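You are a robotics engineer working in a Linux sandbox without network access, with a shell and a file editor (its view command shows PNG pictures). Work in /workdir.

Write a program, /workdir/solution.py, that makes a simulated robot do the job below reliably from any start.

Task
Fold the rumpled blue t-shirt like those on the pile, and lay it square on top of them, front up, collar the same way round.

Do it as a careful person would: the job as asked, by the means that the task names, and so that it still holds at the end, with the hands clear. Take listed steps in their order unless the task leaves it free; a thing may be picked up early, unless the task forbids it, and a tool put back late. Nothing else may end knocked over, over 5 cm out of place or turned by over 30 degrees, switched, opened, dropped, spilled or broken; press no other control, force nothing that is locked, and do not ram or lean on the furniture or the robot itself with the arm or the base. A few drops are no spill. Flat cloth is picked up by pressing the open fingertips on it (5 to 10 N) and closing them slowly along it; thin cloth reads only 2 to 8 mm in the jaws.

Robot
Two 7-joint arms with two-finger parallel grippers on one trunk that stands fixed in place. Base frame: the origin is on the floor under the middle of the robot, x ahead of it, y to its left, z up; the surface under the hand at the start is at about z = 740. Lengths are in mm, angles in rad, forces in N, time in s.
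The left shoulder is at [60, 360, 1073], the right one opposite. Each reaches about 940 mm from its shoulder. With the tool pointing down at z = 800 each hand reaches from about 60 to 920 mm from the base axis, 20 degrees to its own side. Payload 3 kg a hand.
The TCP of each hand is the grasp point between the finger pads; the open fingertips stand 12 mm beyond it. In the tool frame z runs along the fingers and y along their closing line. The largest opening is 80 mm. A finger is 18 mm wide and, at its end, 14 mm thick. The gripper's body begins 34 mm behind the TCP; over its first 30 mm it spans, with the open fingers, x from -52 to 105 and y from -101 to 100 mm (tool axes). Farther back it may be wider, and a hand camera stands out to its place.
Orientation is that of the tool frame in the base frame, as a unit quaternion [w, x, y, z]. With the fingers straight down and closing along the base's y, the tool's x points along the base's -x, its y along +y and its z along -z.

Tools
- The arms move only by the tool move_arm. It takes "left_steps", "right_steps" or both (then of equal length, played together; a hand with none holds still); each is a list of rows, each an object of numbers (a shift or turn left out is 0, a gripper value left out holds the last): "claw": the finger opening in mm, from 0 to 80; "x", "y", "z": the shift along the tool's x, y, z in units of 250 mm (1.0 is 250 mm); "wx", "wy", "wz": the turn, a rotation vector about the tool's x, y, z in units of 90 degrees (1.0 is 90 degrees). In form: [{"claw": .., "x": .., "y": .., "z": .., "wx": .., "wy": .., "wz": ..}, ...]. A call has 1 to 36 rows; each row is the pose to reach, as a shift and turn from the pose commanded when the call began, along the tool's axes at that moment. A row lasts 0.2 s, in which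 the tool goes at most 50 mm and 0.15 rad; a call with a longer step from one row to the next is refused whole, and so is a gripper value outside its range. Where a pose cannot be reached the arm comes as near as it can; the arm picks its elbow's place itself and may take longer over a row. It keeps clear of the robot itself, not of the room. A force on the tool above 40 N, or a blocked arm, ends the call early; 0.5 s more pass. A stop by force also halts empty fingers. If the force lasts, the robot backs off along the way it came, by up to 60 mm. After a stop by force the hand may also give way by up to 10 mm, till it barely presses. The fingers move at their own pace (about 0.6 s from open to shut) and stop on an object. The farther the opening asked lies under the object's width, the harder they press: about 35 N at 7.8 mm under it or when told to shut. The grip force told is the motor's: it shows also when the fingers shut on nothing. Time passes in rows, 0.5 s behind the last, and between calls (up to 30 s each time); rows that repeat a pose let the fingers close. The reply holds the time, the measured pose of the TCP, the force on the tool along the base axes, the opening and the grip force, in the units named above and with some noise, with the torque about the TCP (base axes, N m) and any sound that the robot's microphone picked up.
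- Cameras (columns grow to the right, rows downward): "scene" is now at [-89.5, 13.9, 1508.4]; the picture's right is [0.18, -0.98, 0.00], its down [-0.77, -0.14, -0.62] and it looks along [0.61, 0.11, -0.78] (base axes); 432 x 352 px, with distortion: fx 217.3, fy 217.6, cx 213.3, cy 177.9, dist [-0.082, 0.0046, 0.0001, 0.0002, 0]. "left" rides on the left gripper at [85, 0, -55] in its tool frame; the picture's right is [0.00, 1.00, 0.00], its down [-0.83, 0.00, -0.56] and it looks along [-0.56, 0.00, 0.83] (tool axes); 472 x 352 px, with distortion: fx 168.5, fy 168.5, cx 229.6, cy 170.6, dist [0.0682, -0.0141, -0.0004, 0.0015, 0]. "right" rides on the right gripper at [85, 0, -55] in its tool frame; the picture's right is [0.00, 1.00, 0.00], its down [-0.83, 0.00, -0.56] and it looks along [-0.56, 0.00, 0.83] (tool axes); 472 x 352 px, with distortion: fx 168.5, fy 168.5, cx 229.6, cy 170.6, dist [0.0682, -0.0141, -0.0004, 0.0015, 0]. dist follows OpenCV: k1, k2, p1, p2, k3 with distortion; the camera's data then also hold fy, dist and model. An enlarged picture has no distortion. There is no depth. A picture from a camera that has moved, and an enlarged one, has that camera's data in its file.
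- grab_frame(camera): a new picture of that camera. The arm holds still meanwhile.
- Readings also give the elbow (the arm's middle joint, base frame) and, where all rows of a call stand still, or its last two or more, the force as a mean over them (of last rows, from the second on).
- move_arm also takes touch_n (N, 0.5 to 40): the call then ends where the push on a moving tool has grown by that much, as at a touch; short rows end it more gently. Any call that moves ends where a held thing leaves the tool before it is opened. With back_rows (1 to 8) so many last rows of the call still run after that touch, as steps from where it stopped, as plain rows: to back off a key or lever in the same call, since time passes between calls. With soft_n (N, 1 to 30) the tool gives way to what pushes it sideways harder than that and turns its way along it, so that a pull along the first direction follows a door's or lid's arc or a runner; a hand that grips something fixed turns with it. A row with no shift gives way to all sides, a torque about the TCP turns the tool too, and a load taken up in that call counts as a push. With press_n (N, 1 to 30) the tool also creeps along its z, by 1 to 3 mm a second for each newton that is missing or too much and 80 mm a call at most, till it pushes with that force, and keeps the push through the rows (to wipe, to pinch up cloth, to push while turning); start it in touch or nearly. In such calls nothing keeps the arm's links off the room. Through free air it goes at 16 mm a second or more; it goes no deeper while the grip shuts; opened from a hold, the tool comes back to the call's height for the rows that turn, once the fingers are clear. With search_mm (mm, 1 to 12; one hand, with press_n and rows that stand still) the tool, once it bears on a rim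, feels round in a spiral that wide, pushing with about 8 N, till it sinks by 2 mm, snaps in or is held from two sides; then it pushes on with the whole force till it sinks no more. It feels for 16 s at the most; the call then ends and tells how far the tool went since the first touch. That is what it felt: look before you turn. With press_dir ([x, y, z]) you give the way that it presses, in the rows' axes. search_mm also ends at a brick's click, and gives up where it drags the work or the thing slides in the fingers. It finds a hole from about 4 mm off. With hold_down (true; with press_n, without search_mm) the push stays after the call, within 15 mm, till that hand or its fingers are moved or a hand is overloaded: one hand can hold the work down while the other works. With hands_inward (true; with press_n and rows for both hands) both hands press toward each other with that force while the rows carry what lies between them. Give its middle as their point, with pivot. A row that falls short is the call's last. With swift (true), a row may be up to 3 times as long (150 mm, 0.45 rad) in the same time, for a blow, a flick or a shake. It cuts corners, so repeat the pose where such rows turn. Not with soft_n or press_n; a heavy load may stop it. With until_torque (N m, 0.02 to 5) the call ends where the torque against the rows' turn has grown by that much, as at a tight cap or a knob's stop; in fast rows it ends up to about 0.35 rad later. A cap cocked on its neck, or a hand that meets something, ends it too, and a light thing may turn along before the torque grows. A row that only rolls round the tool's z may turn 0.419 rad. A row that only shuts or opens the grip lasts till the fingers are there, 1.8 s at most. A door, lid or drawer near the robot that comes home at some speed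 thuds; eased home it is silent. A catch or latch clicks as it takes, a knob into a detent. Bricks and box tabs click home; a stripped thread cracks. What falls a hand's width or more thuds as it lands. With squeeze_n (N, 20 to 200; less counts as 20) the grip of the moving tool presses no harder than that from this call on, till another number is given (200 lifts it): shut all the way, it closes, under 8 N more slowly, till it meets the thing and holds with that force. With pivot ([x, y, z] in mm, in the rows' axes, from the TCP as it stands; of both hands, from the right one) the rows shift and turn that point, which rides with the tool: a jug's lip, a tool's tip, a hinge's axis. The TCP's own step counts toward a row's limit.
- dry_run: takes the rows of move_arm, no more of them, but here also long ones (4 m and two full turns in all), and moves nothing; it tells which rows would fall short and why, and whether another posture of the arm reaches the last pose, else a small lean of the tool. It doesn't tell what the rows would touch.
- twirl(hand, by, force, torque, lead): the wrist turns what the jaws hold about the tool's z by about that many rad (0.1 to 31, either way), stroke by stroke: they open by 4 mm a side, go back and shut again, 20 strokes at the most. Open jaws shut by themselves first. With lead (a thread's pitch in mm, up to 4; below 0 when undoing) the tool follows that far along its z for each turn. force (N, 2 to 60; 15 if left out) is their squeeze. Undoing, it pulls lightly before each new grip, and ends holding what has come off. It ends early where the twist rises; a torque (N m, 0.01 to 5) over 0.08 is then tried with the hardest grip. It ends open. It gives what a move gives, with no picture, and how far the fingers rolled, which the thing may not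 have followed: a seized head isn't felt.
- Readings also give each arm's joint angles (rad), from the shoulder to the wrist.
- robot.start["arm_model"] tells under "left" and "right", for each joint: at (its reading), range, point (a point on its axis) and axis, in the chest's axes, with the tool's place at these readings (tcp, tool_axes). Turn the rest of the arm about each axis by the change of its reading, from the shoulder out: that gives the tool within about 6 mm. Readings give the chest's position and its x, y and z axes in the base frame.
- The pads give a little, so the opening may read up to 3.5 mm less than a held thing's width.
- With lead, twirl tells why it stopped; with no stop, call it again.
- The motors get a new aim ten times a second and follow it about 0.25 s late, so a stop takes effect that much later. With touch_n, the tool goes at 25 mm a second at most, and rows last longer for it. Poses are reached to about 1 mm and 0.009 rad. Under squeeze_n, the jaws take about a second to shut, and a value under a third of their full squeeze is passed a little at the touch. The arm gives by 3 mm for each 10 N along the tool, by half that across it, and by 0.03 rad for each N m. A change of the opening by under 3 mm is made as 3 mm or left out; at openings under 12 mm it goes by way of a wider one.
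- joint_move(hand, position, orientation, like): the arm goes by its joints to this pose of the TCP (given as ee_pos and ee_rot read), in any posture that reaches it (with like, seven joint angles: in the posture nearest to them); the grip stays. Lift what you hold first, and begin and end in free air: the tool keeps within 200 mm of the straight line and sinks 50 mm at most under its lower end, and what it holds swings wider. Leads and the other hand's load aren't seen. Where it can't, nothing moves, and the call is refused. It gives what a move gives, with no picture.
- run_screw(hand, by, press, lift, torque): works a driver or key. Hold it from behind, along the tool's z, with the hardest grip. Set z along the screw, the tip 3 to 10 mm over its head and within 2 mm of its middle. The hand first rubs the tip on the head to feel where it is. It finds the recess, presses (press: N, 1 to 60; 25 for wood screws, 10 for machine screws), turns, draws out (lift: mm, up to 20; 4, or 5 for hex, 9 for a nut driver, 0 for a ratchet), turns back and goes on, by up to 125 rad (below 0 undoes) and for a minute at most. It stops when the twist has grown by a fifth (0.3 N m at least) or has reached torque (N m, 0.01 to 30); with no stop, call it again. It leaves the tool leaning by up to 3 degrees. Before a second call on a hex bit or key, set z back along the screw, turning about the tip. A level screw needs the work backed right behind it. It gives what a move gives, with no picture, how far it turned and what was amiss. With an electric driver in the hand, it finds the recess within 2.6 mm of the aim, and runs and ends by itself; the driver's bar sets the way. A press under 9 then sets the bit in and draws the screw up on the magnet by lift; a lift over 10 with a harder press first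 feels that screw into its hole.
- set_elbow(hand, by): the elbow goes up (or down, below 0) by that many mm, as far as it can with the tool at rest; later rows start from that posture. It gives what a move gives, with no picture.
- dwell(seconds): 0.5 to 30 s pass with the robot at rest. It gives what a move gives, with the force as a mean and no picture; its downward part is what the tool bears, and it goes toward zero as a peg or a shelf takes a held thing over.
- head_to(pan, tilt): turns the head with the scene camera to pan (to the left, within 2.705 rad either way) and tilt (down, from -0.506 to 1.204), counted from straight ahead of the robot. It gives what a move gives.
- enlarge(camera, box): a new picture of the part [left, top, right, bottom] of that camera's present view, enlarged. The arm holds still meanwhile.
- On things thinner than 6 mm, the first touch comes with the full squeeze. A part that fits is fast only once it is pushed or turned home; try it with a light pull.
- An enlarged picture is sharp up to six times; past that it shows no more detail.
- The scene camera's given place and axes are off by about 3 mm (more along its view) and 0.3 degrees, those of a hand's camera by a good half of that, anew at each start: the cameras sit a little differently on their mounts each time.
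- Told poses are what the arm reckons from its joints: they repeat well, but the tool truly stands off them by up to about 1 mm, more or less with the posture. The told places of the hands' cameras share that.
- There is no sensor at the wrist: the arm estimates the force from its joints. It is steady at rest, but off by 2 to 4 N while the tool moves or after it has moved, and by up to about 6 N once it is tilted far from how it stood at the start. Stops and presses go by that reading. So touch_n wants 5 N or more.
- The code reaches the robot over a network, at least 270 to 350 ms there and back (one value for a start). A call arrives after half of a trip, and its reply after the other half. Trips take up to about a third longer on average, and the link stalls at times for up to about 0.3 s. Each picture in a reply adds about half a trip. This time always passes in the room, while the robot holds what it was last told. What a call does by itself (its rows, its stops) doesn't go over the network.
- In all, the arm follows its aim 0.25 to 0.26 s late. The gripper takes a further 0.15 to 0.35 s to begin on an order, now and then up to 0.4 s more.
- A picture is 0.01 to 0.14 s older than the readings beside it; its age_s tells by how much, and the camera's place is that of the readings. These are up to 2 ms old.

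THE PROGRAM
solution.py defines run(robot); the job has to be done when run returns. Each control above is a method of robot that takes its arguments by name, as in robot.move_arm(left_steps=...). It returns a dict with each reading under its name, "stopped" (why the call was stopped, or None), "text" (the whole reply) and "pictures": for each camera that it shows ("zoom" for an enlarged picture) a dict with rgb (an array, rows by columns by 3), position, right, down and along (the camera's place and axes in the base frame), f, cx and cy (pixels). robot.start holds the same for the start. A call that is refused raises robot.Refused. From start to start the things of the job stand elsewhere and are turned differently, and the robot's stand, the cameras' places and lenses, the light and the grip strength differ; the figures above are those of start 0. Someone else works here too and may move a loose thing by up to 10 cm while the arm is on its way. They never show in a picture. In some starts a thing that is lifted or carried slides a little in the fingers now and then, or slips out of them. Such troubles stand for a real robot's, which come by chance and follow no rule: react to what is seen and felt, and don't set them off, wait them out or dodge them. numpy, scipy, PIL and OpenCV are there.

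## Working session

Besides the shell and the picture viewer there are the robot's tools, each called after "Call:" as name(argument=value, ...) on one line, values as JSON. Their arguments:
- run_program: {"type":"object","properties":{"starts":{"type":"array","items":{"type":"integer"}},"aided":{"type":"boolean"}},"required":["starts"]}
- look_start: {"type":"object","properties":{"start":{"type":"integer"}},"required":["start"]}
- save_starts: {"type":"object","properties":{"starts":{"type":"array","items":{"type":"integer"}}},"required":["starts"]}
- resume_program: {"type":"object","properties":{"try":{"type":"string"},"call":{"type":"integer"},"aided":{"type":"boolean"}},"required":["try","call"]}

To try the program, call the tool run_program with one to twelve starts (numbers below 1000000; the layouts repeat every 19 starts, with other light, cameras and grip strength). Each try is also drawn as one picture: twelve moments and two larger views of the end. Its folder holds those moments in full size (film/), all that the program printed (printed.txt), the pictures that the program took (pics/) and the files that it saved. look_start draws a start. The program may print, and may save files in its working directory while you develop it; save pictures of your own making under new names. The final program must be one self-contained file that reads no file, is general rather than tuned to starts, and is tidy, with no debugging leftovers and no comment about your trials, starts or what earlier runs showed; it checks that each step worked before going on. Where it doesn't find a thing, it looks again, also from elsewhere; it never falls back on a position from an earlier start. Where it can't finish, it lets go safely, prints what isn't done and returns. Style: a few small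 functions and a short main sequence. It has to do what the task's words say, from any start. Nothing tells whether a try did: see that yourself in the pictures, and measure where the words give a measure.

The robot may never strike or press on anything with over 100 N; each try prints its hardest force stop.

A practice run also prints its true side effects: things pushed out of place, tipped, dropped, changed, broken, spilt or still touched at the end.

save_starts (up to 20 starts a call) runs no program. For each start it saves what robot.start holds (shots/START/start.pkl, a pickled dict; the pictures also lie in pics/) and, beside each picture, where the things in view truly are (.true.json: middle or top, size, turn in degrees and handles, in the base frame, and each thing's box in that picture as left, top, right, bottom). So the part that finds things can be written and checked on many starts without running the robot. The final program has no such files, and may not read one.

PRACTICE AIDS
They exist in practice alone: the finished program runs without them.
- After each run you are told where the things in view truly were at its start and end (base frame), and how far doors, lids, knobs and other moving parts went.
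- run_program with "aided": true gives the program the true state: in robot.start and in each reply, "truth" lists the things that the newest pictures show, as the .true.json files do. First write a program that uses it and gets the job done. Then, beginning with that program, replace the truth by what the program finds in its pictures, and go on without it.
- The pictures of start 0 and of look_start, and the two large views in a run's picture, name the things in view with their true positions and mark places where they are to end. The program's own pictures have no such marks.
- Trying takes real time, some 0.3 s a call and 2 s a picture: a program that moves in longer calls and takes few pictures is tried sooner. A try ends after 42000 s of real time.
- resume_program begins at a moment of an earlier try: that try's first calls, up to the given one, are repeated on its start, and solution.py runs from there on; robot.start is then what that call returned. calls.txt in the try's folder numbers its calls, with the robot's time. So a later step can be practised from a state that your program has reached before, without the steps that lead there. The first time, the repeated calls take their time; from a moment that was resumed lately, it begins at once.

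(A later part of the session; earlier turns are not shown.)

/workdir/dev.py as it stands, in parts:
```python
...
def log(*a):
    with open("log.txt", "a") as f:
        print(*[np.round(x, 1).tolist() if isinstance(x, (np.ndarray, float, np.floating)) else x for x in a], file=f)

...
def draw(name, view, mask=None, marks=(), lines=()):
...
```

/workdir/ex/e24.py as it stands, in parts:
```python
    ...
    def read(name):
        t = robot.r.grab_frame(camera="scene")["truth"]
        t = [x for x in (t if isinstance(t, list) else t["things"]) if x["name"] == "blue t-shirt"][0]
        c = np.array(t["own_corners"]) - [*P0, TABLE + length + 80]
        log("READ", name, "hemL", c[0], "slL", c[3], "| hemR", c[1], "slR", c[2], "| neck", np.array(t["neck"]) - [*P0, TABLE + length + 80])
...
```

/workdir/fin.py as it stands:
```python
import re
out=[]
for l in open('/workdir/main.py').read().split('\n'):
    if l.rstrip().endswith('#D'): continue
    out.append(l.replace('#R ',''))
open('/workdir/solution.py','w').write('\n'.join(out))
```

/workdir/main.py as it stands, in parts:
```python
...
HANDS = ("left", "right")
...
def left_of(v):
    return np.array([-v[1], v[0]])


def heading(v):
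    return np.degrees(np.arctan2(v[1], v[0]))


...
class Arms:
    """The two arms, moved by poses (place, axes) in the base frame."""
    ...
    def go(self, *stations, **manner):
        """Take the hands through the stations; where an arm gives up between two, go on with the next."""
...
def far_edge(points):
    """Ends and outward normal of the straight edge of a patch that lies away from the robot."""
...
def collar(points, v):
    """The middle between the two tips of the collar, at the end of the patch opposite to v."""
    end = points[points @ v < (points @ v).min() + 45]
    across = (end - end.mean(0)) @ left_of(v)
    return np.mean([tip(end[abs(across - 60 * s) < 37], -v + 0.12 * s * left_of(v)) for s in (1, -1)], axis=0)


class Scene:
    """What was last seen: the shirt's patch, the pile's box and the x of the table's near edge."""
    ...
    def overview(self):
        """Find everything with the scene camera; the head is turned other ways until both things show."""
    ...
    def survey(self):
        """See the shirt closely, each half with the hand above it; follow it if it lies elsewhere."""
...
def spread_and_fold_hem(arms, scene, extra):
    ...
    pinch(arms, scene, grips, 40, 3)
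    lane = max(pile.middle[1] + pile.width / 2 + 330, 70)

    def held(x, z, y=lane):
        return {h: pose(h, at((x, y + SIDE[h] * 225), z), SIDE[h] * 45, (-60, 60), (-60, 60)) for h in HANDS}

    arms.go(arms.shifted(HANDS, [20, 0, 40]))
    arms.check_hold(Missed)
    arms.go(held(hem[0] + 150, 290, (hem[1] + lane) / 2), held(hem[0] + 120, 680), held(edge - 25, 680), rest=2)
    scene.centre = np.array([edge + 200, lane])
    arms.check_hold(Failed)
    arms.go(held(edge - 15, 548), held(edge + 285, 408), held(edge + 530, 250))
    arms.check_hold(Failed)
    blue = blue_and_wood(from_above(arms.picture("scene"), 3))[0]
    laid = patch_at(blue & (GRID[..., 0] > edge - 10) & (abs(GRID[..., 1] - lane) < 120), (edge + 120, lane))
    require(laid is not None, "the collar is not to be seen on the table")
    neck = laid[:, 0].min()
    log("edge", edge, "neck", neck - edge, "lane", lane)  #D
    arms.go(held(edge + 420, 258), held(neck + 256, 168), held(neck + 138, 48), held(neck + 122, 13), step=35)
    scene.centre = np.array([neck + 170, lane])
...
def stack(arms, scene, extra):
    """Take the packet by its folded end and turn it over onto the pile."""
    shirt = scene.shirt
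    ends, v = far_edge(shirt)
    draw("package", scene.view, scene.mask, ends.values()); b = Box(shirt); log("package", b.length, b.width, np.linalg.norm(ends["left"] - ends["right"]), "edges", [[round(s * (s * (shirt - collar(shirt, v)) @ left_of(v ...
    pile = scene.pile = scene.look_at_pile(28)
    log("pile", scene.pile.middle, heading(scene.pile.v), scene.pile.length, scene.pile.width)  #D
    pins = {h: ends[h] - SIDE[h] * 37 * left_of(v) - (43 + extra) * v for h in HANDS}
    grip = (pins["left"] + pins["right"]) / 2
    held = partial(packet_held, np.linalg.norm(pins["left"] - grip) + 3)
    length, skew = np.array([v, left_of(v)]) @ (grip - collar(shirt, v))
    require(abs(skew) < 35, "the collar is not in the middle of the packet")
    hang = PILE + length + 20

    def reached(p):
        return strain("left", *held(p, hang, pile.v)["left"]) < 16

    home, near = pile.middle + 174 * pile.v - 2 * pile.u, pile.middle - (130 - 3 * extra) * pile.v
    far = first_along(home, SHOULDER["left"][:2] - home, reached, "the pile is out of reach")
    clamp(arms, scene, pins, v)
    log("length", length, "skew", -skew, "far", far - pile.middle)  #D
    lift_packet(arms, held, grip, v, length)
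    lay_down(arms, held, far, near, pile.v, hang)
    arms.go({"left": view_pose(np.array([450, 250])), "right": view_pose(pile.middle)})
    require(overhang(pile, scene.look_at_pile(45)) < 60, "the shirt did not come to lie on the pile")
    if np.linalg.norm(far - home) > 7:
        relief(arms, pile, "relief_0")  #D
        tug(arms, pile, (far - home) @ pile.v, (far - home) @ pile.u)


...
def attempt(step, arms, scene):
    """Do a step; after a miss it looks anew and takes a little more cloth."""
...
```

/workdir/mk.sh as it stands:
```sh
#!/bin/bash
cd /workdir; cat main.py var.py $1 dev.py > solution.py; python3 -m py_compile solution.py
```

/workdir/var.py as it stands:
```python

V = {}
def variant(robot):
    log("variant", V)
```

View /workdir/tmp/sheet.png

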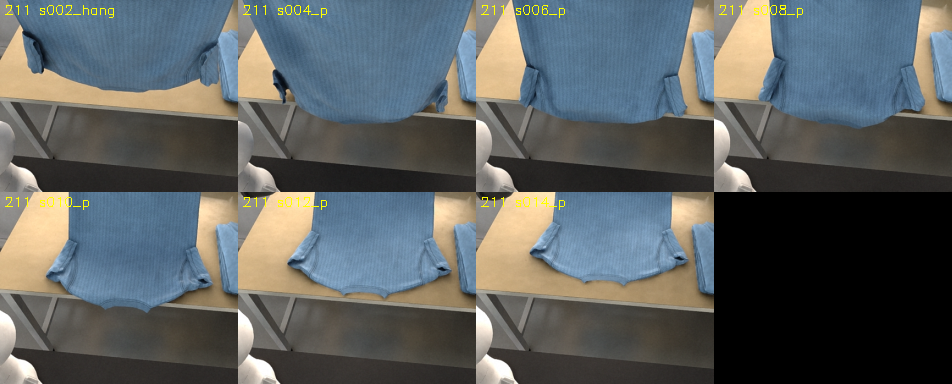

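```bash
cd /workdir; python3 - <<'E'
s=open('main.py').read()
def R(a,b):
    global s
    assert s.count(a)==1,a
    s=s.replace(a,b)
R("held(hem[0] + 120, 680), held(edge - 25, 680), rest=2)","held(hem[0] + 120, 680), held(edge - 60, 680), rest=2, ease=True)")
R("arms.go(held(edge - 15, 548), held(edge + 285, 408)","arms.go(held(edge - 60, 560), held(edge + 285, 408)")
open('main.py','w').write(s)
E
cat > ex/e51.py <<'E'

def run(robot):
    arms = Arms(robot); scene = Scene(arms)
    scene.overview(); scene.survey()
    attempt(spread_and_fold_hem, arms, scene)
    shirt = scene.shirt; ends, v = far_edge(shirt)
    draw("side", scene.view, scene.mask)
    log("left", "length", np.ptp(shirt @ v), "v", heading(v), "neck", collar(shirt, v), "ends", np.array([(ends[h] - collar(shirt, v)) @ left_of(v) for h in HANDS]), "out", np.array([((shirt - collar(shirt, v)) @ left_of(v) * k).max() for k in (1, -1)]))
E
./mk.sh ex/e51.py
```

```text
(no output)
```

Call:
run_program(starts=[211,200,210,206,0,1,123,127], aided=true)

```text
start 211: the program ran to its end; ended at 43 s after 22 calls; force stops 0; side effects: none; picture: runs/065_start211/film.png
truly, at the start (base frame, mm): blue t-shirt middle [676.0, 109.0, 751.0], its own corners (two of the hem, then the upper outer ends) [[416.0, 324.0, 742.0], [448.0, -116.0, 741.0], [830.0, -140.0, 763.0], [806.0, 350.0, 741.0]], the middle of its top edge [835.0, 105.0, 742.0], 56% lying open; folded blue t-shirt middle [574.0, -384.0, 769.0], turned -89.0 degrees; folded blue t-shirt middle [591.0, -379.0, 749.0], turned -91.0 degrees
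truly, at the end (base frame, mm): blue t-shirt middle [598.0, 99.0, 745.0], its own corners (two of the hem, then the upper outer ends) [[524.0, 337.0, 751.0], [518.0, -141.0, 746.0], [501.0, -170.0, 762.0], [503.0, 359.0, 751.0]], the middle of its top edge [399.0, 104.0, 742.0], 54% lying open

start 200: the program ran to its end; ended at 43 s after 22 calls; force stops 0; side effects: none; picture: runs/065_start200/film.png
truly, at the start (base frame, mm): blue t-shirt middle [682.0, 77.0, 751.0], its own corners (two of the hem, then the upper outer ends) [[425.0, 295.0, 742.0], [452.0, -146.0, 741.0], [834.0, -173.0, 762.0], [814.0, 317.0, 741.0]], the middle of its top edge [841.0, 72.0, 742.0], 56% lying open; folded blue t-shirt middle [574.0, -384.0, 769.0], turned -89.0 degrees; folded blue t-shirt middle [591.0, -379.0, 749.0], turned -91.0 degrees
truly, at the end (base frame, mm): blue t-shirt middle [593.0, 97.0, 746.0], its own corners (two of the hem, then the upper outer ends) [[514.0, 340.0, 753.0], [503.0, -137.0, 746.0], [500.0, -175.0, 761.0], [497.0, 360.0, 753.0]], the middle of its top edge [395.0, 96.0, 742.0], 53% lying open

start 210: the program ran to its end; ended at 42 s after 22 calls; force stops 0; side effects: none; picture: runs/065_start210/film.png
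truly, at the start (base frame, mm): blue t-shirt middle [539.0, 136.0, 751.0], its own corners (two of the hem, then the upper outer ends) [[289.0, 362.0, 742.0], [300.0, -79.0, 741.0], [681.0, -120.0, 762.0], [679.0, 371.0, 741.0]], the middle of its top edge [697.0, 125.0, 742.0], 55% lying open; folded blue t-shirt middle [474.0, -334.0, 769.0], turned -89.0 degrees; folded blue t-shirt middle [491.0, -329.0, 749.0], turned -91.0 degrees
truly, at the end (base frame, mm): blue t-shirt middle [488.0, 147.0, 746.0], its own corners (two of the hem, then the upper outer ends) [[413.0, 388.0, 751.0], [391.0, -90.0, 750.0], [394.0, -121.0, 761.0], [404.0, 410.0, 754.0]], the middle of its top edge [295.0, 154.0, 742.0], 53% lying open

start 206: the program ran to its end; ended at 43 s after 22 calls; force stops 0; side effects: none; picture: runs/065_start206/film.png
truly, at the start (base frame, mm): blue t-shirt middle [563.0, 74.0, 751.0], its own corners (two of the hem, then the upper outer ends) [[299.0, 283.0, 742.0], [339.0, -156.0, 741.0], [722.0, -173.0, 763.0], [688.0, 317.0, 741.0]], the middle of its top edge [722.0, 73.0, 742.0], 56% lying open; folded blue t-shirt middle [474.0, -434.0, 769.0], turned -89.0 degrees; folded blue t-shirt middle [491.0, -429.0, 749.0], turned -91.0 degrees
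truly, at the end (base frame, mm): blue t-shirt middle [496.0, 72.0, 746.0], its own corners (two of the hem, then the upper outer ends) [[420.0, 317.0, 753.0], [401.0, -162.0, 750.0], [407.0, -198.0, 761.0], [404.0, 333.0, 751.0]], the middle of its top edge [302.0, 74.0, 742.0], 52% lying open

start 0: the program ran to its end; ended at 40 s after 22 calls; force stops 0; side effects: none; picture: runs/065_start0/film.png
truly, at the start (base frame, mm): blue t-shirt middle [578.0, 74.0, 751.0], its own corners (two of the hem, then the upper outer ends) [[332.0, 305.0, 742.0], [336.0, -136.0, 741.0], [716.0, -185.0, 762.0], [723.0, 306.0, 741.0]], the middle of its top edge [736.0, 60.0, 742.0], 56% lying open; folded blue t-shirt middle [524.0, -384.0, 769.0], turned -89.0 degrees; folded blue t-shirt middle [541.0, -379.0, 749.0], turned -91.0 degrees
truly, at the end (base frame, mm): blue t-shirt middle [535.0, 74.0, 746.0], its own corners (two of the hem, then the upper outer ends) [[462.0, 332.0, 755.0], [436.0, -147.0, 746.0], [453.0, -202.0, 759.0], [431.0, 306.0, 745.0]], the middle of its top edge [339.0, 65.0, 742.0], 52% lying open

start 1: the program ran to its end; ended at 41 s after 22 calls; force stops 0; side effects: none; picture: runs/065_start1/film.png
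truly, at the start (base frame, mm): blue t-shirt middle [539.0, 136.0, 751.0], its own corners (two of the hem, then the upper outer ends) [[289.0, 362.0, 742.0], [300.0, -79.0, 741.0], [681.0, -120.0, 762.0], [679.0, 371.0, 741.0]], the middle of its top edge [697.0, 125.0, 742.0], 55% lying open; folded blue t-shirt middle [474.0, -334.0, 769.0], turned -89.0 degrees; folded blue t-shirt middle [491.0, -329.0, 749.0], turned -91.0 degrees
truly, at the end (base frame, mm): blue t-shirt middle [485.0, 155.0, 746.0], its own corners (two of the hem, then the upper outer ends) [[405.0, 394.0, 750.0], [387.0, -87.0, 747.0], [391.0, -111.0, 762.0], [403.0, 417.0, 750.0]], the middle of its top edge [293.0, 164.0, 742.0], 53% lying open

start 123: the program ran to its end; ended at 44 s after 22 calls; force stops 0; side effects: none; picture: runs/065_start123/film.png
truly, at the start (base frame, mm): blue t-shirt middle [554.0, 72.0, 751.0], its own corners (two of the hem, then the upper outer ends) [[311.0, 306.0, 742.0], [309.0, -135.0, 741.0], [688.0, -188.0, 762.0], [702.0, 302.0, 741.0]], the middle of its top edge [712.0, 56.0, 742.0], 56% lying open; folded blue t-shirt middle [474.0, -384.0, 769.0], turned -89.0 degrees; folded blue t-shirt middle [491.0, -379.0, 749.0], turned -91.0 degrees
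truly, at the end (base frame, mm): blue t-shirt middle [486.0, 96.0, 746.0], its own corners (two of the hem, then the upper outer ends) [[409.0, 339.0, 755.0], [391.0, -140.0, 746.0], [391.0, -173.0, 763.0], [403.0, 360.0, 754.0]], the middle of its top edge [292.0, 102.0, 742.0], 53% lying open

start 127: the program ran to its end; ended at 43 s after 22 calls; force stops 0; side effects: none; picture: runs/065_start127/film.png
truly, at the start (base frame, mm): blue t-shirt middle [622.0, -20.0, 751.0], its own corners (two of the hem, then the upper outer ends) [[361.0, 193.0, 742.0], [395.0, -247.0, 741.0], [778.0, -268.0, 763.0], [750.0, 222.0, 741.0]], the middle of its top edge [781.0, -23.0, 742.0], 56% lying open; folded blue t-shirt middle [524.0, -484.0, 769.0], turned -89.0 degrees; folded blue t-shirt middle [541.0, -479.0, 749.0], turned -91.0 degrees
truly, at the end (base frame, mm): blue t-shirt middle [542.0, 73.0, 746.0], its own corners (two of the hem, then the upper outer ends) [[472.0, 308.0, 747.0], [451.0, -163.0, 746.0], [445.0, -197.0, 763.0], [452.0, 337.0, 755.0]], the middle of its top edge [344.0, 76.0, 742.0], 53% lying open
```

```bash
cd /workdir; for s in 211 200 210 206 0 1 123 127; do echo $s $(grep -E "^edge|^left|MISSED" runs/065_start$s/log.txt); done; grep -E "^#1[34]" runs/065_start206/log.txt | cut -c1-200; cat > tmp/lay.py <<'E'
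import sys,glob,cv2,numpy as np,re
t=[]
for r in sorted(glob.glob(f'/workdir/runs/{sys.argv[1]}*')):
    im=cv2.imread(sorted(glob.glob(r+'/v*_side.png'))[0]); n=eval(re.search(r'neck (\[[^]]*\])',[l for l in open(r+'/log.txt') if l.startswith('left')][0]).group(1))
    a=499-int((n[0]-150)/2); b=799-int((n[1]+800)/2); x=cv2.resize(im[a-200:a+20,b-180:b+180],None,fx=1.25,fy=1.25,interpolation=cv2.INTER_CUBIC); cv2.putText(x,r.split('start')[1],(5,20),0,0.7,(255,255,255),2); t.append(x)
while len(t)%4: t.append(0*t[0])
cv2.imwrite('/workdir/tmp/a.png',np.vstack([np.hstack(t[i:i+4]) for i in range(0,len(t),4)]))
E
python3 tmp/lay.py 065
```

```text
211 edge 358.0 neck 40.0 lane 96.0 left length 389.2 v -0.7 neck [382.2, 104.5] ends [243.7, -244.5] out [296.9, 305.2]
200 edge 352.0 neck 40.0 lane 101.7 left length 386.5 v 0.4 neck [382.2, 99.9] ends [242.0, -246.0] out [293.4, 306.7]
210 edge 252.0 neck 30.0 lane 140.0 left length 378.5 v -1.3 neck [282.3, 154.1] ends [245.9, -246.5] out [298.8, 307.5]
206 edge 248.0 neck 44.0 lane 70 left length 375.6 v -1.3 neck [291.2, 74.0] ends [247.4, -238.4] out [296.5, 301.4]
0 edge 300.0 neck 28.0 lane 88.0 left length 381.6 v 0.5 neck [327.4, 66.2] ends [249.2, -236.9] out [287.0, 301.4]
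1 edge 248.0 neck 30.0 lane 144.0 left length 375.5 v -1.0 neck [280.4, 163.2] ends [240.4, -251.4] out [297.0, 307.3]
123 edge 254.0 neck 26.0 lane 89.7 left length 379.8 v -0.7 neck [280.5, 101.7] ends [240.4, -250.0] out [295.8, 308.4]
127 edge 304.0 neck 34.0 lane 70 left length 391.7 v -0.3 neck [331.4, 75.3] ends [242.3, -247.7] out [297.3, 308.8]
#13 move_arm t=24.5/307 l[189,295,1432] F1.0 o3.8 q[0.0,-0.9,0.1,1.8,0.1,2.3,1.0] r[186,-155,1432] F-1.5 o3.8 q[0.2,-0.8,0.3,1.7,0.3,2.2,1.4]
#14 move_arm t=29.3/408 l[778,295,1006] F2.7 o3.8 q[-0.0,0.6,0.1,1.4,-0.1,1.2,0.9] r[777,-156,1003] F2.4 o3.8 q[0.1,0.7,0.3,1.2,-0.2,1.2,1.2]
```

View /workdir/tmp/a.png

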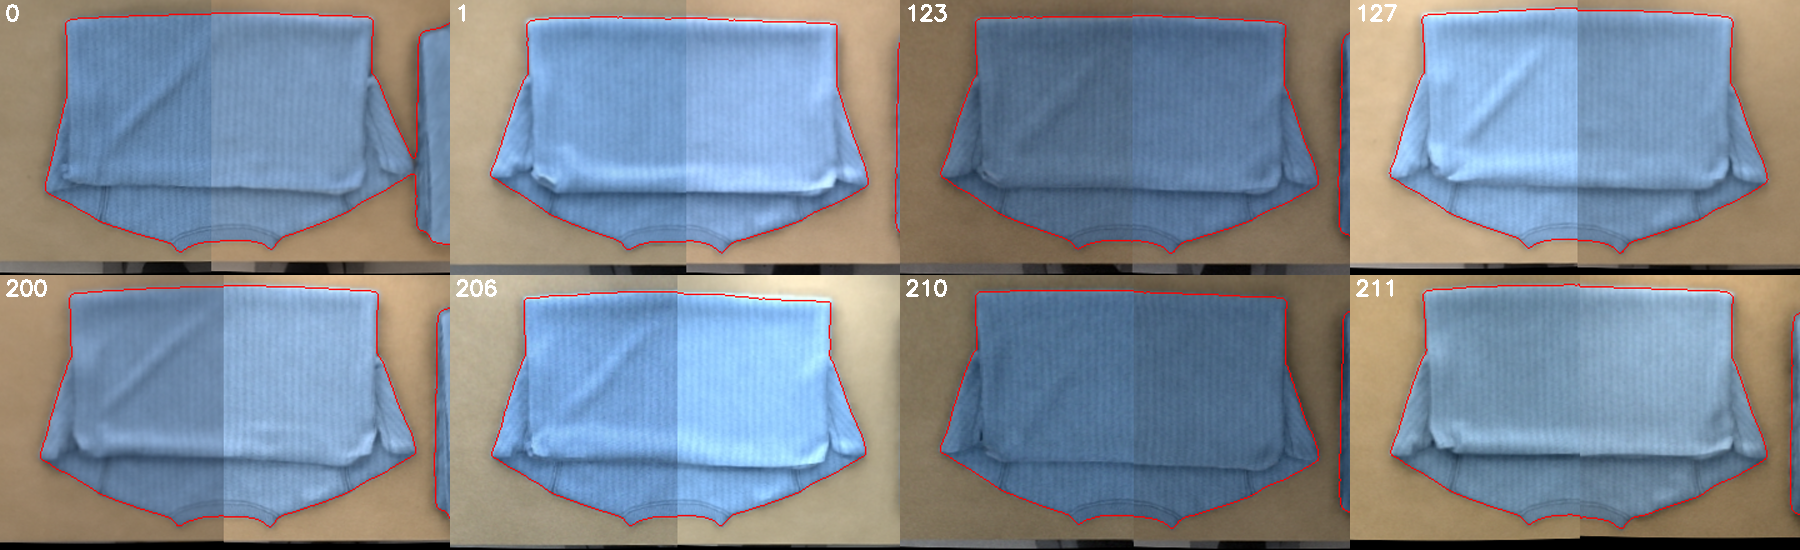

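```bash
cd /workdir; python3 - <<'E'
s=open('main.py').read()
def R(a,b):
    global s
    assert s.count(a)==1,a
    s=s.replace(a,b)
R("pile.middle + 174 * pile.v - 2 * pile.u,","pile.middle + 174 * pile.v + (skew - 2) * pile.u,")
open('main.py','w').write(s)
E
grep -H "stopped in" runs/0[3-6]*/log.txt | sed -E 's/runs\/([0-9]+_start[0-9]+).*:#([0-9]+) .*stopped in row ([0-9]+) \(([a-z]+).* at ([0-9]+) N.*/\1 call\2 row\3 \4 \5N/' | cut -c1-80; ls -d runs/0[3-6]* | wc -l; sed -n 8,13p runs/063_start208/calls.txt | tr '\n' ';';  awk '{print $2}' runs/063_start208/calls.txt | head -62 | tr '\n' ' '
```

```text
runs/041_start17/log.txt:#69 move_arm t=146.9/1549 l[281,-374,852] F-1.1 o24.1 q
runs/042_start17/log.txt:#38 move_arm t=153.8/112 l[302,-335,812] F-1.8 o24.1 q[
045_start0 call32 row3 left 106N
045_start0 call130 row3 left 97N
060_start12 call11 row1 right 52N
142
8 8.5 s grab_frame;9 10.7 s move_arm;10 14.2 s move_arm;11 15.4 s move_arm;12 17.0 s move_arm;13 18.2 s move_arm;1.4 1.8 3.7 4.1 4.6 7.6 7.9 8.5 10.7 14.2 15.4 17.0 18.2 23.5 28.7 29.0 33.4 35.7 37.4 39.6 41.6 42.0 42.5 45.4 48.1 48.4 49.0 51.1 55.3 57.1 61.6 63.2 64.9 66.1 67.6 69.8 72.0 75.8 76.2 76.7 79.5 82.1 82.5 83.1 85.2 88.8 90.5 94.9 101.0 102.6 103.8 105.1 107.4 109.4 113.9 114.2 114.8 117.7 118.1 122.2 122.5 123.1 
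```

```bash
cd /workdir; python3 fin.py; python3 -m py_compile solution.py; grep -nE "log\(|draw\(|snap\(|relief|V\.get|#D|#R|variant|_tb" solution.py; cp solution.py ex/final_066.py; cp main.py ex/main_066.py; diff ex/final_063.py solution.py
```

```text
413c413
<     arms.go(held(hem[0] + 150, 290, (hem[1] + lane) / 2), held(hem[0] + 120, 680), held(edge - 25, 680), rest=2)
---
>     arms.go(held(hem[0] + 150, 290, (hem[1] + lane) / 2), held(hem[0] + 120, 680), held(edge - 60, 680), rest=2, ease=True)
416c416
<     arms.go(held(edge - 15, 548), held(edge + 285, 408), held(edge + 530, 250))
---
>     arms.go(held(edge - 60, 560), held(edge + 285, 408), held(edge + 530, 250))
542c542
<     home, near = pile.middle + 174 * pile.v - 2 * pile.u, pile.middle - (130 - 3 * extra) * pile.v
---
>     home, near = pile.middle + 174 * pile.v + (skew - 2) * pile.u, pile.middle - (130 - 3 * extra) * pile.v
```

Call:
run_program(starts=[212,213,214,215,216,217,218,219,220,221,222,223])

```text
start 212: the program ran to its end; ended at 251 s after 102 calls; force stops 0; side effects: none; picture: runs/066_start212/film.png
truly, at the start (base frame, mm): blue t-shirt middle [563.0, 4.0, 751.0], its own corners (two of the hem, then the upper outer ends) [[337.0, 253.0, 742.0], [305.0, -187.0, 741.0], [681.0, -265.0, 763.0], [726.0, 224.0, 741.0]], the middle of its top edge [720.0, -23.0, 742.0], 56% lying open; folded blue t-shirt middle [474.0, -484.0, 769.0], turned -89.0 degrees; folded blue t-shirt middle [491.0, -479.0, 749.0], turned -91.0 degrees
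truly, at the end (base frame, mm): blue t-shirt middle [455.0, -488.0, 791.0], its own corners (two of the hem, then the upper outer ends) [[514.0, -450.0, 781.0], [540.0, -556.0, 786.0], [507.0, -525.0, 780.0], [485.0, -449.0, 780.0]], the middle of its top edge [652.0, -489.0, 781.0], 30% lying open; folded blue t-shirt middle [474.0, -484.0, 769.0], turned -89.0 degrees; folded blue t-shirt middle [491.0, -479.0, 749.0], turned -91.0 degrees
The shirt lies folded on the pile.

start 213: the program ran to its end; ended at 247 s after 101 calls; force stops 0; side effects: none; picture: runs/066_start213/film.png
truly, at the start (base frame, mm): blue t-shirt middle [568.0, 43.0, 751.0], its own corners (two of the hem, then the upper outer ends) [[292.0, 237.0, 742.0], [358.0, -200.0, 741.0], [741.0, -194.0, 763.0], [679.0, 293.0, 741.0]], the middle of its top edge [727.0, 51.0, 742.0], 56% lying open; folded blue t-shirt middle [474.0, -434.0, 769.0], turned -89.0 degrees; folded blue t-shirt middle [491.0, -429.0, 749.0], turned -91.0 degrees
truly, at the end (base frame, mm): blue t-shirt middle [449.0, -438.0, 791.0], its own corners (two of the hem, then the upper outer ends) [[534.0, -402.0, 783.0], [551.0, -488.0, 781.0], [485.0, -519.0, 780.0], [494.0, -401.0, 780.0]], the middle of its top edge [643.0, -432.0, 781.0], 28% lying open; folded blue t-shirt middle [474.0, -434.0, 769.0], turned -89.0 degrees; folded blue t-shirt middle [491.0, -429.0, 749.0], turned -91.0 degrees
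The shirt lies folded on the pile.

start 214: the program ran to its end; ended at 238 s after 102 calls; force stops 0; side effects: none; picture: runs/066_start214/film.png
truly, at the start (base frame, mm): blue t-shirt middle [536.0, 43.0, 751.0], its own corners (two of the hem, then the upper outer ends) [[287.0, 271.0, 742.0], [296.0, -171.0, 741.0], [677.0, -214.0, 763.0], [678.0, 277.0, 741.0]], the middle of its top edge [694.0, 31.0, 742.0], 56% lying open; folded blue t-shirt middle [474.0, -434.0, 769.0], turned -89.0 degrees; folded blue t-shirt middle [491.0, -429.0, 749.0], turned -91.0 degrees
truly, at the end (base frame, mm): blue t-shirt middle [448.0, -438.0, 792.0], its own corners (two of the hem, then the upper outer ends) [[484.0, -360.0, 784.0], [535.0, -511.0, 803.0], [527.0, -522.0, 780.0], [465.0, -399.0, 780.0]], the middle of its top edge [643.0, -426.0, 781.0], 29% lying open; folded blue t-shirt middle [474.0, -434.0, 769.0], turned -89.0 degrees; folded blue t-shirt middle [491.0, -429.0, 749.0], turned -91.0 degrees
The shirt lies folded on the pile.

start 215: the program ran to its end; ended at 237 s after 101 calls; force stops 0; side effects: none; picture: runs/066_start215/film.png
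truly, at the start (base frame, mm): blue t-shirt middle [554.0, 107.0, 751.0], its own corners (two of the hem, then the upper outer ends) [[278.0, 300.0, 742.0], [345.0, -136.0, 741.0], [728.0, -129.0, 763.0], [664.0, 358.0, 741.0]], the middle of its top edge [713.0, 116.0, 742.0], 56% lying open; folded blue t-shirt middle [474.0, -384.0, 769.0], turned -89.0 degrees; folded blue t-shirt middle [491.0, -379.0, 749.0], turned -91.0 degrees
truly, at the end (base frame, mm): blue t-shirt middle [448.0, -372.0, 792.0], its own corners (two of the hem, then the upper outer ends) [[498.0, -316.0, 791.0], [520.0, -433.0, 782.0], [471.0, -395.0, 783.0], [507.0, -347.0, 784.0]], the middle of its top edge [644.0, -362.0, 781.0], 29% lying open; folded blue t-shirt middle [474.0, -384.0, 769.0], turned -89.0 degrees; folded blue t-shirt middle [491.0, -379.0, 749.0], turned -91.0 degrees
The shirt lies folded on the pile.

start 216: the program ran to its end; ended at 250 s after 101 calls; force stops 0; side effects: none; picture: runs/066_start216/film.png
truly, at the start (base frame, mm): blue t-shirt middle [564.0, 41.0, 751.0], its own corners (two of the hem, then the upper outer ends) [[298.0, 248.0, 742.0], [342.0, -191.0, 741.0], [725.0, -204.0, 762.0], [686.0, 286.0, 741.0]], the middle of its top edge [723.0, 42.0, 742.0], 55% lying open; folded blue t-shirt middle [474.0, -434.0, 769.0], turned -89.0 degrees; folded blue t-shirt middle [491.0, -429.0, 749.0], turned -91.0 degrees
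truly, at the end (base frame, mm): blue t-shirt middle [442.0, -437.0, 792.0], its own corners (two of the hem, then the upper outer ends) [[495.0, -372.0, 781.0], [508.0, -501.0, 791.0], [508.0, -455.0, 780.0], [466.0, -369.0, 780.0]], the middle of its top edge [641.0, -443.0, 781.0], 30% lying open; folded blue t-shirt middle [474.0, -434.0, 769.0], turned -89.0 degrees; folded blue t-shirt middle [491.0, -429.0, 749.0], turned -91.0 degrees
The shirt lies folded on the pile.

start 217: the program ran to its end; ended at 241 s after 101 calls; force stops 0; side effects: none; picture: runs/066_start217/film.png
truly, at the start (base frame, mm): blue t-shirt middle [556.0, 86.0, 751.0], its own corners (two of the hem, then the upper outer ends) [[331.0, 337.0, 742.0], [297.0, -103.0, 741.0], [672.0, -183.0, 763.0], [720.0, 305.0, 741.0]], the middle of its top edge [713.0, 59.0, 742.0], 55% lying open; folded blue t-shirt middle [474.0, -384.0, 769.0], turned -89.0 degrees; folded blue t-shirt middle [491.0, -379.0, 749.0], turned -91.0 degrees
truly, at the end (base frame, mm): blue t-shirt middle [450.0, -388.0, 792.0], its own corners (two of the hem, then the upper outer ends) [[498.0, -346.0, 793.0], [520.0, -430.0, 781.0], [487.0, -404.0, 784.0], [499.0, -373.0, 782.0]], the middle of its top edge [651.0, -378.0, 781.0], 28% lying open; folded blue t-shirt middle [473.0, -384.0, 769.0], turned -89.0 degrees; folded blue t-shirt middle [491.0, -379.0, 749.0], turned -91.0 degrees
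The shirt lies folded on the pile.

start 218: the program ran to its end; ended at 240 s after 101 calls; force stops 0; side effects: none; picture: runs/066_start218/film.png
truly, at the start (base frame, mm): blue t-shirt middle [554.0, 72.0, 751.0], its own corners (two of the hem, then the upper outer ends) [[312.0, 306.0, 742.0], [309.0, -135.0, 741.0], [688.0, -189.0, 762.0], [702.0, 302.0, 741.0]], the middle of its top edge [712.0, 55.0, 742.0], 56% lying open; folded blue t-shirt middle [474.0, -384.0, 769.0], turned -89.0 degrees; folded blue t-shirt middle [491.0, -379.0, 749.0], turned -91.0 degrees
truly, at the end (base frame, mm): blue t-shirt middle [444.0, -386.0, 792.0], its own corners (two of the hem, then the upper outer ends) [[508.0, -340.0, 785.0], [512.0, -439.0, 781.0], [443.0, -424.0, 780.0], [505.0, -385.0, 785.0]], the middle of its top edge [647.0, -370.0, 781.0], 28% lying open; folded blue t-shirt middle [474.0, -384.0, 769.0], turned -89.0 degrees; folded blue t-shirt middle [491.0, -379.0, 749.0], turned -91.0 degrees
The shirt lies folded on the pile.

start 219: the program ran to its end; ended at 244 s after 108 calls; force stops 0; side effects: none; picture: runs/066_start219/film.png
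truly, at the start (base frame, mm): blue t-shirt middle [682.0, 78.0, 751.0], its own corners (two of the hem, then the upper outer ends) [[424.0, 295.0, 742.0], [452.0, -146.0, 741.0], [834.0, -173.0, 762.0], [814.0, 317.0, 741.0]], the middle of its top edge [841.0, 72.0, 742.0], 56% lying open; folded blue t-shirt middle [574.0, -384.0, 769.0], turned -89.0 degrees; folded blue t-shirt middle [591.0, -379.0, 749.0], turned -91.0 degrees
truly, at the end (base frame, mm): blue t-shirt middle [519.0, -384.0, 789.0], its own corners (two of the hem, then the upper outer ends) [[587.0, -341.0, 781.0], [622.0, -463.0, 785.0], [622.0, -443.0, 780.0], [509.0, -350.0, 791.0]], the middle of its top edge [711.0, -354.0, 781.0], 30% lying open; folded blue t-shirt middle [574.0, -384.0, 769.0], turned -89.0 degrees; folded blue t-shirt middle [591.0, -379.0, 749.0], turned -91.0 degrees
Not done: make it smooth and square. Stopped because the shirt stands 33 mm over the pile's edge.

start 220: the program ran to its end; ended at 243 s after 107 calls; force stops 0; side effects: none; picture: runs/066_start220/film.png
truly, at the start (base frame, mm): blue t-shirt middle [534.0, -46.0, 751.0], its own corners (two of the hem, then the upper outer ends) [[284.0, 180.0, 742.0], [296.0, -261.0, 741.0], [676.0, -304.0, 760.0], [674.0, 189.0, 741.0]], the middle of its top edge [692.0, -57.0, 742.0], 56% lying open; folded blue t-shirt middle [474.0, -484.0, 769.0], turned -89.0 degrees; folded blue t-shirt middle [491.0, -479.0, 749.0], turned -91.0 degrees
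truly, at the end (base frame, mm): blue t-shirt middle [450.0, -485.0, 792.0], its own corners (two of the hem, then the upper outer ends) [[486.0, -444.0, 798.0], [526.0, -567.0, 785.0], [474.0, -525.0, 781.0], [492.0, -449.0, 780.0]], the middle of its top edge [642.0, -489.0, 781.0], 29% lying open; folded blue t-shirt middle [474.0, -484.0, 769.0], turned -89.0 degrees; folded blue t-shirt middle [491.0, -479.0, 749.0], turned -91.0 degrees
The shirt lies folded on the pile.

start 221: the program ran to its end; ended at 246 s after 101 calls; force stops 0; side effects: none; picture: runs/066_start221/film.png
truly, at the start (base frame, mm): blue t-shirt middle [573.0, -21.0, 751.0], its own corners (two of the hem, then the upper outer ends) [[324.0, 207.0, 742.0], [333.0, -235.0, 741.0], [714.0, -278.0, 762.0], [714.0, 213.0, 741.0]], the middle of its top edge [731.0, -33.0, 742.0], 56% lying open; folded blue t-shirt middle [474.0, -484.0, 769.0], turned -89.0 degrees; folded blue t-shirt middle [491.0, -479.0, 749.0], turned -91.0 degrees
truly, at the end (base frame, mm): blue t-shirt middle [453.0, -483.0, 792.0], its own corners (two of the hem, then the upper outer ends) [[531.0, -444.0, 781.0], [523.0, -523.0, 781.0], [472.0, -526.0, 780.0], [498.0, -473.0, 782.0]], the middle of its top edge [653.0, -479.0, 781.0], 27% lying open; folded blue t-shirt middle [474.0, -484.0, 769.0], turned -89.0 degrees; folded blue t-shirt middle [491.0, -479.0, 749.0], turned -91.0 degrees
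The shirt lies folded on the pile.

start 222: the program ran to its end; ended at 249 s after 105 calls; force stops 0; side effects: none; picture: runs/066_start222/film.png
truly, at the start (base frame, mm): blue t-shirt middle [622.0, -20.0, 751.0], its own corners (two of the hem, then the upper outer ends) [[361.0, 193.0, 742.0], [395.0, -247.0, 741.0], [778.0, -268.0, 763.0], [750.0, 222.0, 741.0]], the middle of its top edge [781.0, -23.0, 742.0], 56% lying open; folded blue t-shirt middle [524.0, -484.0, 769.0], turned -89.0 degrees; folded blue t-shirt middle [541.0, -479.0, 749.0], turned -91.0 degrees
truly, at the end (base frame, mm): blue t-shirt middle [501.0, -475.0, 792.0], its own corners (two of the hem, then the upper outer ends) [[513.0, -413.0, 781.0], [572.0, -503.0, 781.0], [529.0, -547.0, 780.0], [543.0, -376.0, 780.0]], the middle of its top edge [710.0, -504.0, 779.0], 28% lying open; folded blue t-shirt middle [524.0, -484.0, 769.0], turned -89.0 degrees; folded blue t-shirt middle [541.0, -479.0, 749.0], turned -91.0 degrees
The shirt lies folded on the pile.

start 223: the program ran to its end; ended at 246 s after 101 calls; force stops 0; side effects: none; picture: runs/066_start223/film.png
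truly, at the start (base frame, mm): blue t-shirt middle [550.0, 163.0, 751.0], its own corners (two of the hem, then the upper outer ends) [[289.0, 377.0, 742.0], [323.0, -63.0, 741.0], [705.0, -85.0, 763.0], [679.0, 405.0, 741.0]], the middle of its top edge [709.0, 160.0, 742.0], 55% lying open; folded blue t-shirt middle [474.0, -334.0, 769.0], turned -89.0 degrees; folded blue t-shirt middle [491.0, -329.0, 749.0], turned -91.0 degrees
truly, at the end (base frame, mm): blue t-shirt middle [453.0, -338.0, 792.0], its own corners (two of the hem, then the upper outer ends) [[496.0, -255.0, 789.0], [544.0, -405.0, 796.0], [494.0, -424.0, 780.0], [482.0, -303.0, 783.0]], the middle of its top edge [648.0, -338.0, 781.0], 29% lying open; folded blue t-shirt middle [474.0, -334.0, 769.0], turned -89.0 degrees; folded blue t-shirt middle [491.0, -329.0, 749.0], turned -91.0 degrees
The shirt lies folded on the pile.
```

```bash
cd /workdir; python3 tmp/end47.py 066 tmp/out.png $(seq 212 223)
```

```text
(no output)
```

View /workdir/tmp/out.png

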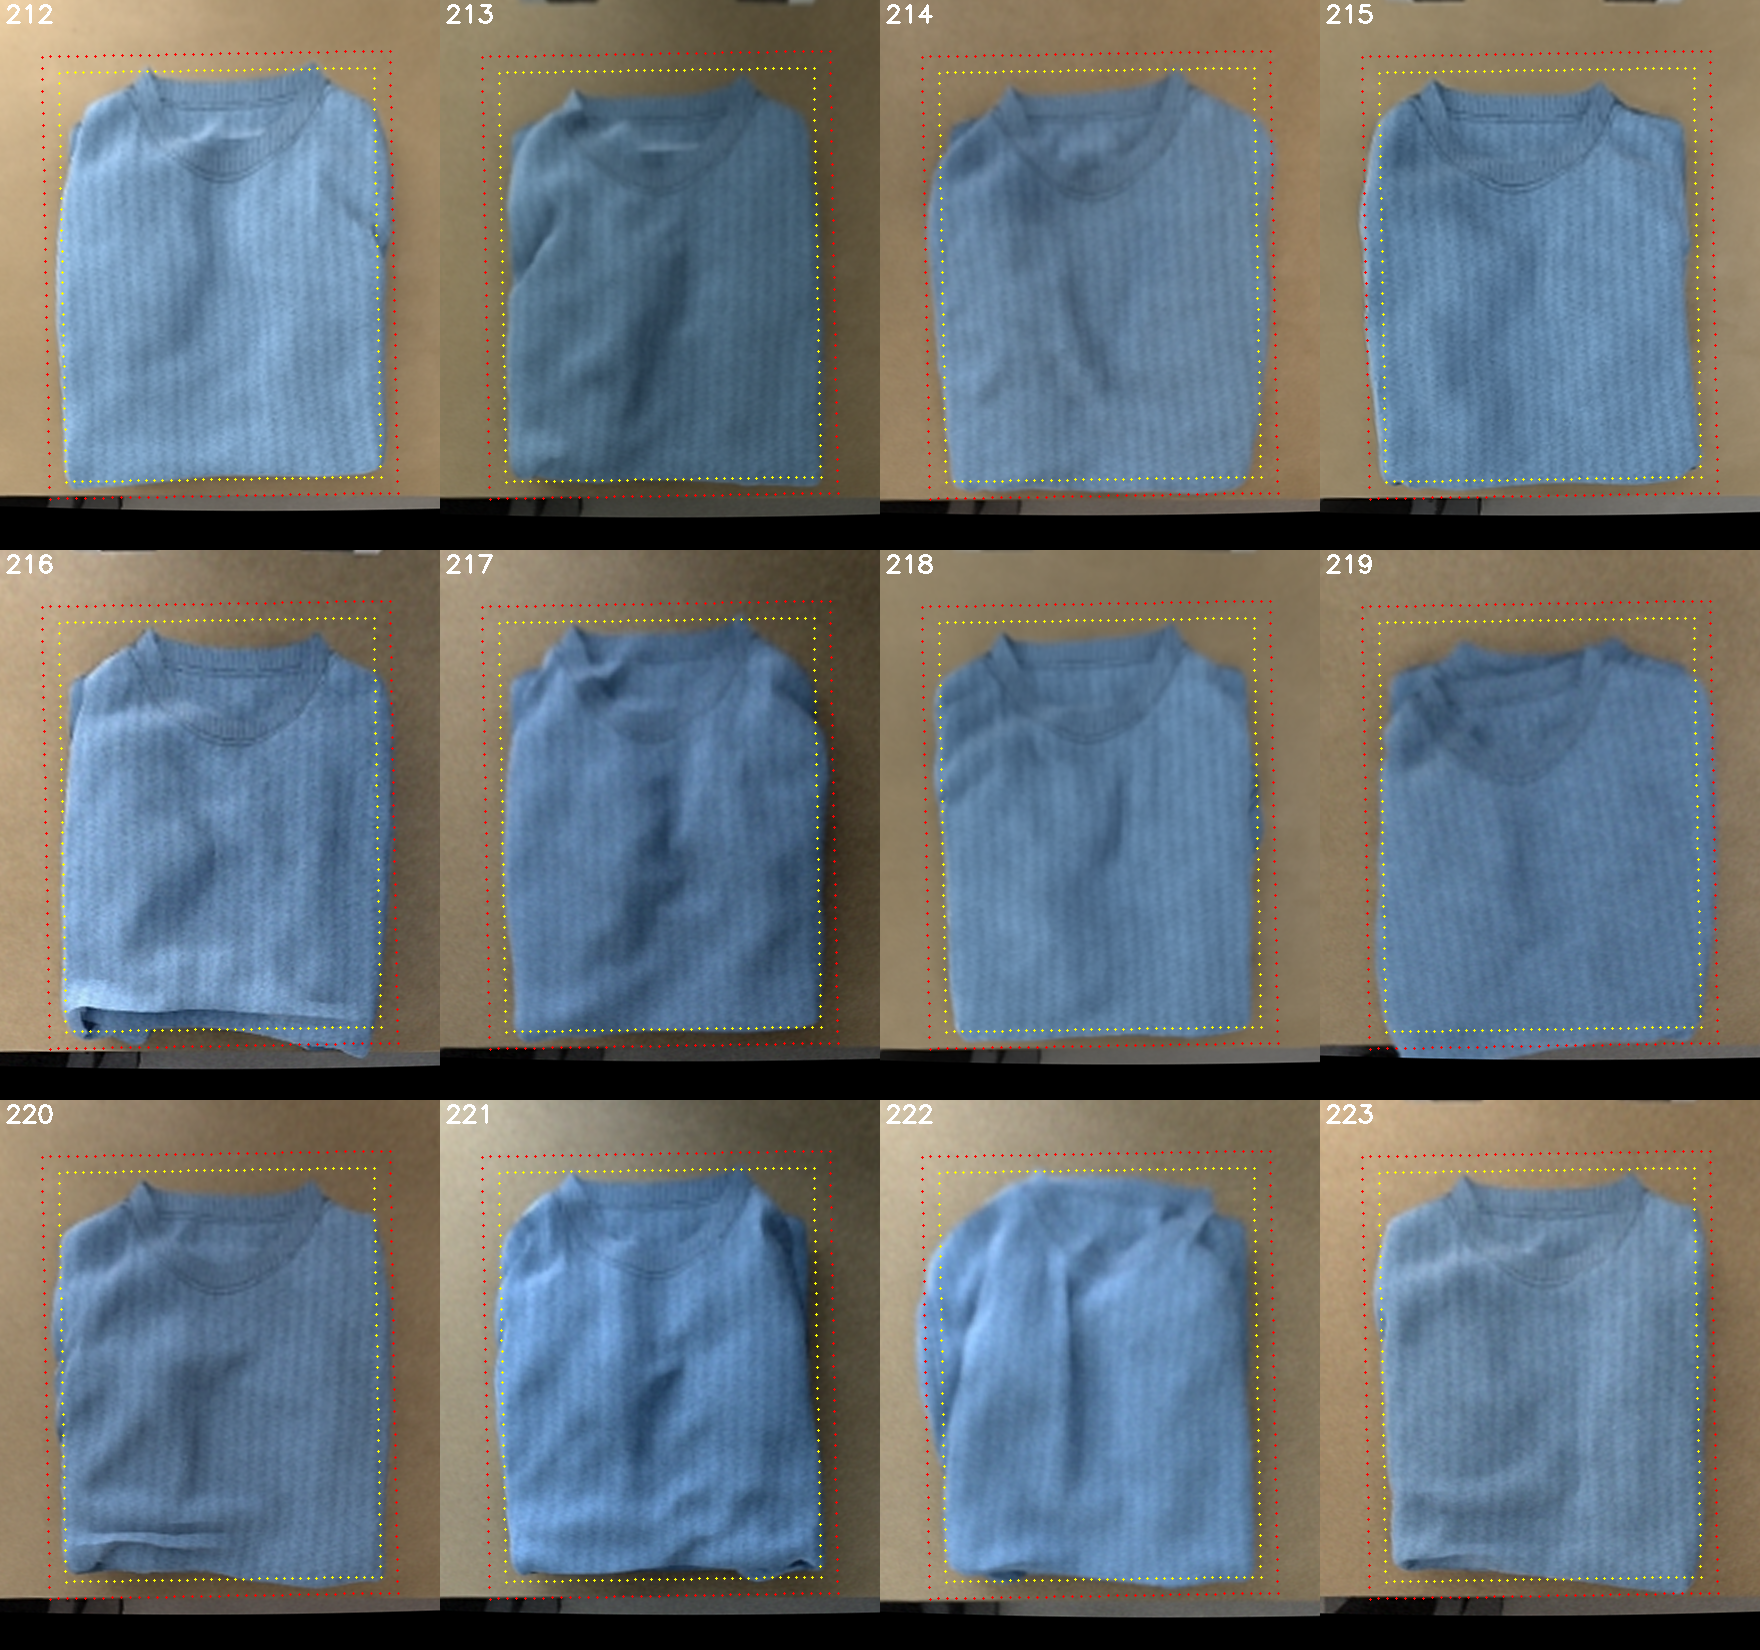

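```bash
cd /workdir; python3 tmp/stages.py 066 tmp/out.png 216 219 222 220; for s in 219 220; do python3 - <<E
L=[l.split() for l in open('/workdir/runs/066_start$s/calls.txt')]
print($s,' '.join(f"{l[0]}{l[3][0]}{float(l[1]):.0f}" for l in L[:80]))
E
done
```

```text
216 skew 3.0 len 376 w 272 v -0.1
219 skew 4.0 len 375 w 266 v 1.0
222 skew 10.8 len 378 w 264 v 0.5
220 skew 3.8 len 375 w 280 v -0.2
219 1m2 2g2 3m4 4g5 5g5 6m8 7g9 8g9 9m12 10m15 11m17 12m18 13m24 14m29 15g30 16m34 17m36 18m37 19m39 20m42 21g42 22g43 23m46 24m48 25g48 26g49 27m51 28m55 29m57 30m62 31m63 32m65 33m66 34m67 35m70 36m72 37j74 38g75 39g75 40m78 41m81 42g82 43g82 44m84 45m88 46m90 47m95 48m96 49m98 50m99 51m101 52m103 53m106 54j110 55g111 56g111 57m114 58g114 59m119 60g119 61g120 62m122 63m126 64m128 65m133 66m136 67m142 68m147 69m149 70m151 71m152 72m154 73m156 74m158 75m160 76m161 77m163 78m165 79m170 80m171
220 1m2 2g2 3m5 4g5 5g6 6m9 7g9 8g10 9m12 10m15 11m17 12m18 13m25 14m29 15g30 16m34 17m35 18m37 19m39 20m41 21g42 22g42 23m45 24m47 25g48 26g48 27m50 28m54 29m56 30m60 31m62 32m63 33m64 34m66 35m68 36m70 37j74 38g74 39g75 40m78 41m81 42g81 43g81 44m84 45m87 46m89 47m94 48m95 49m97 50m98 51m99 52m102 53m104 54j108 55g108 56g109 57m112 58m115 59m117 60m120 61g120 62g121 63m125 64g125 65m129 66g129 67g130 68m132 69m136 70m138 71m143 72m147 73m153 74m158 75m160 76m162 77m163 78m165 79m168 80m171
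```

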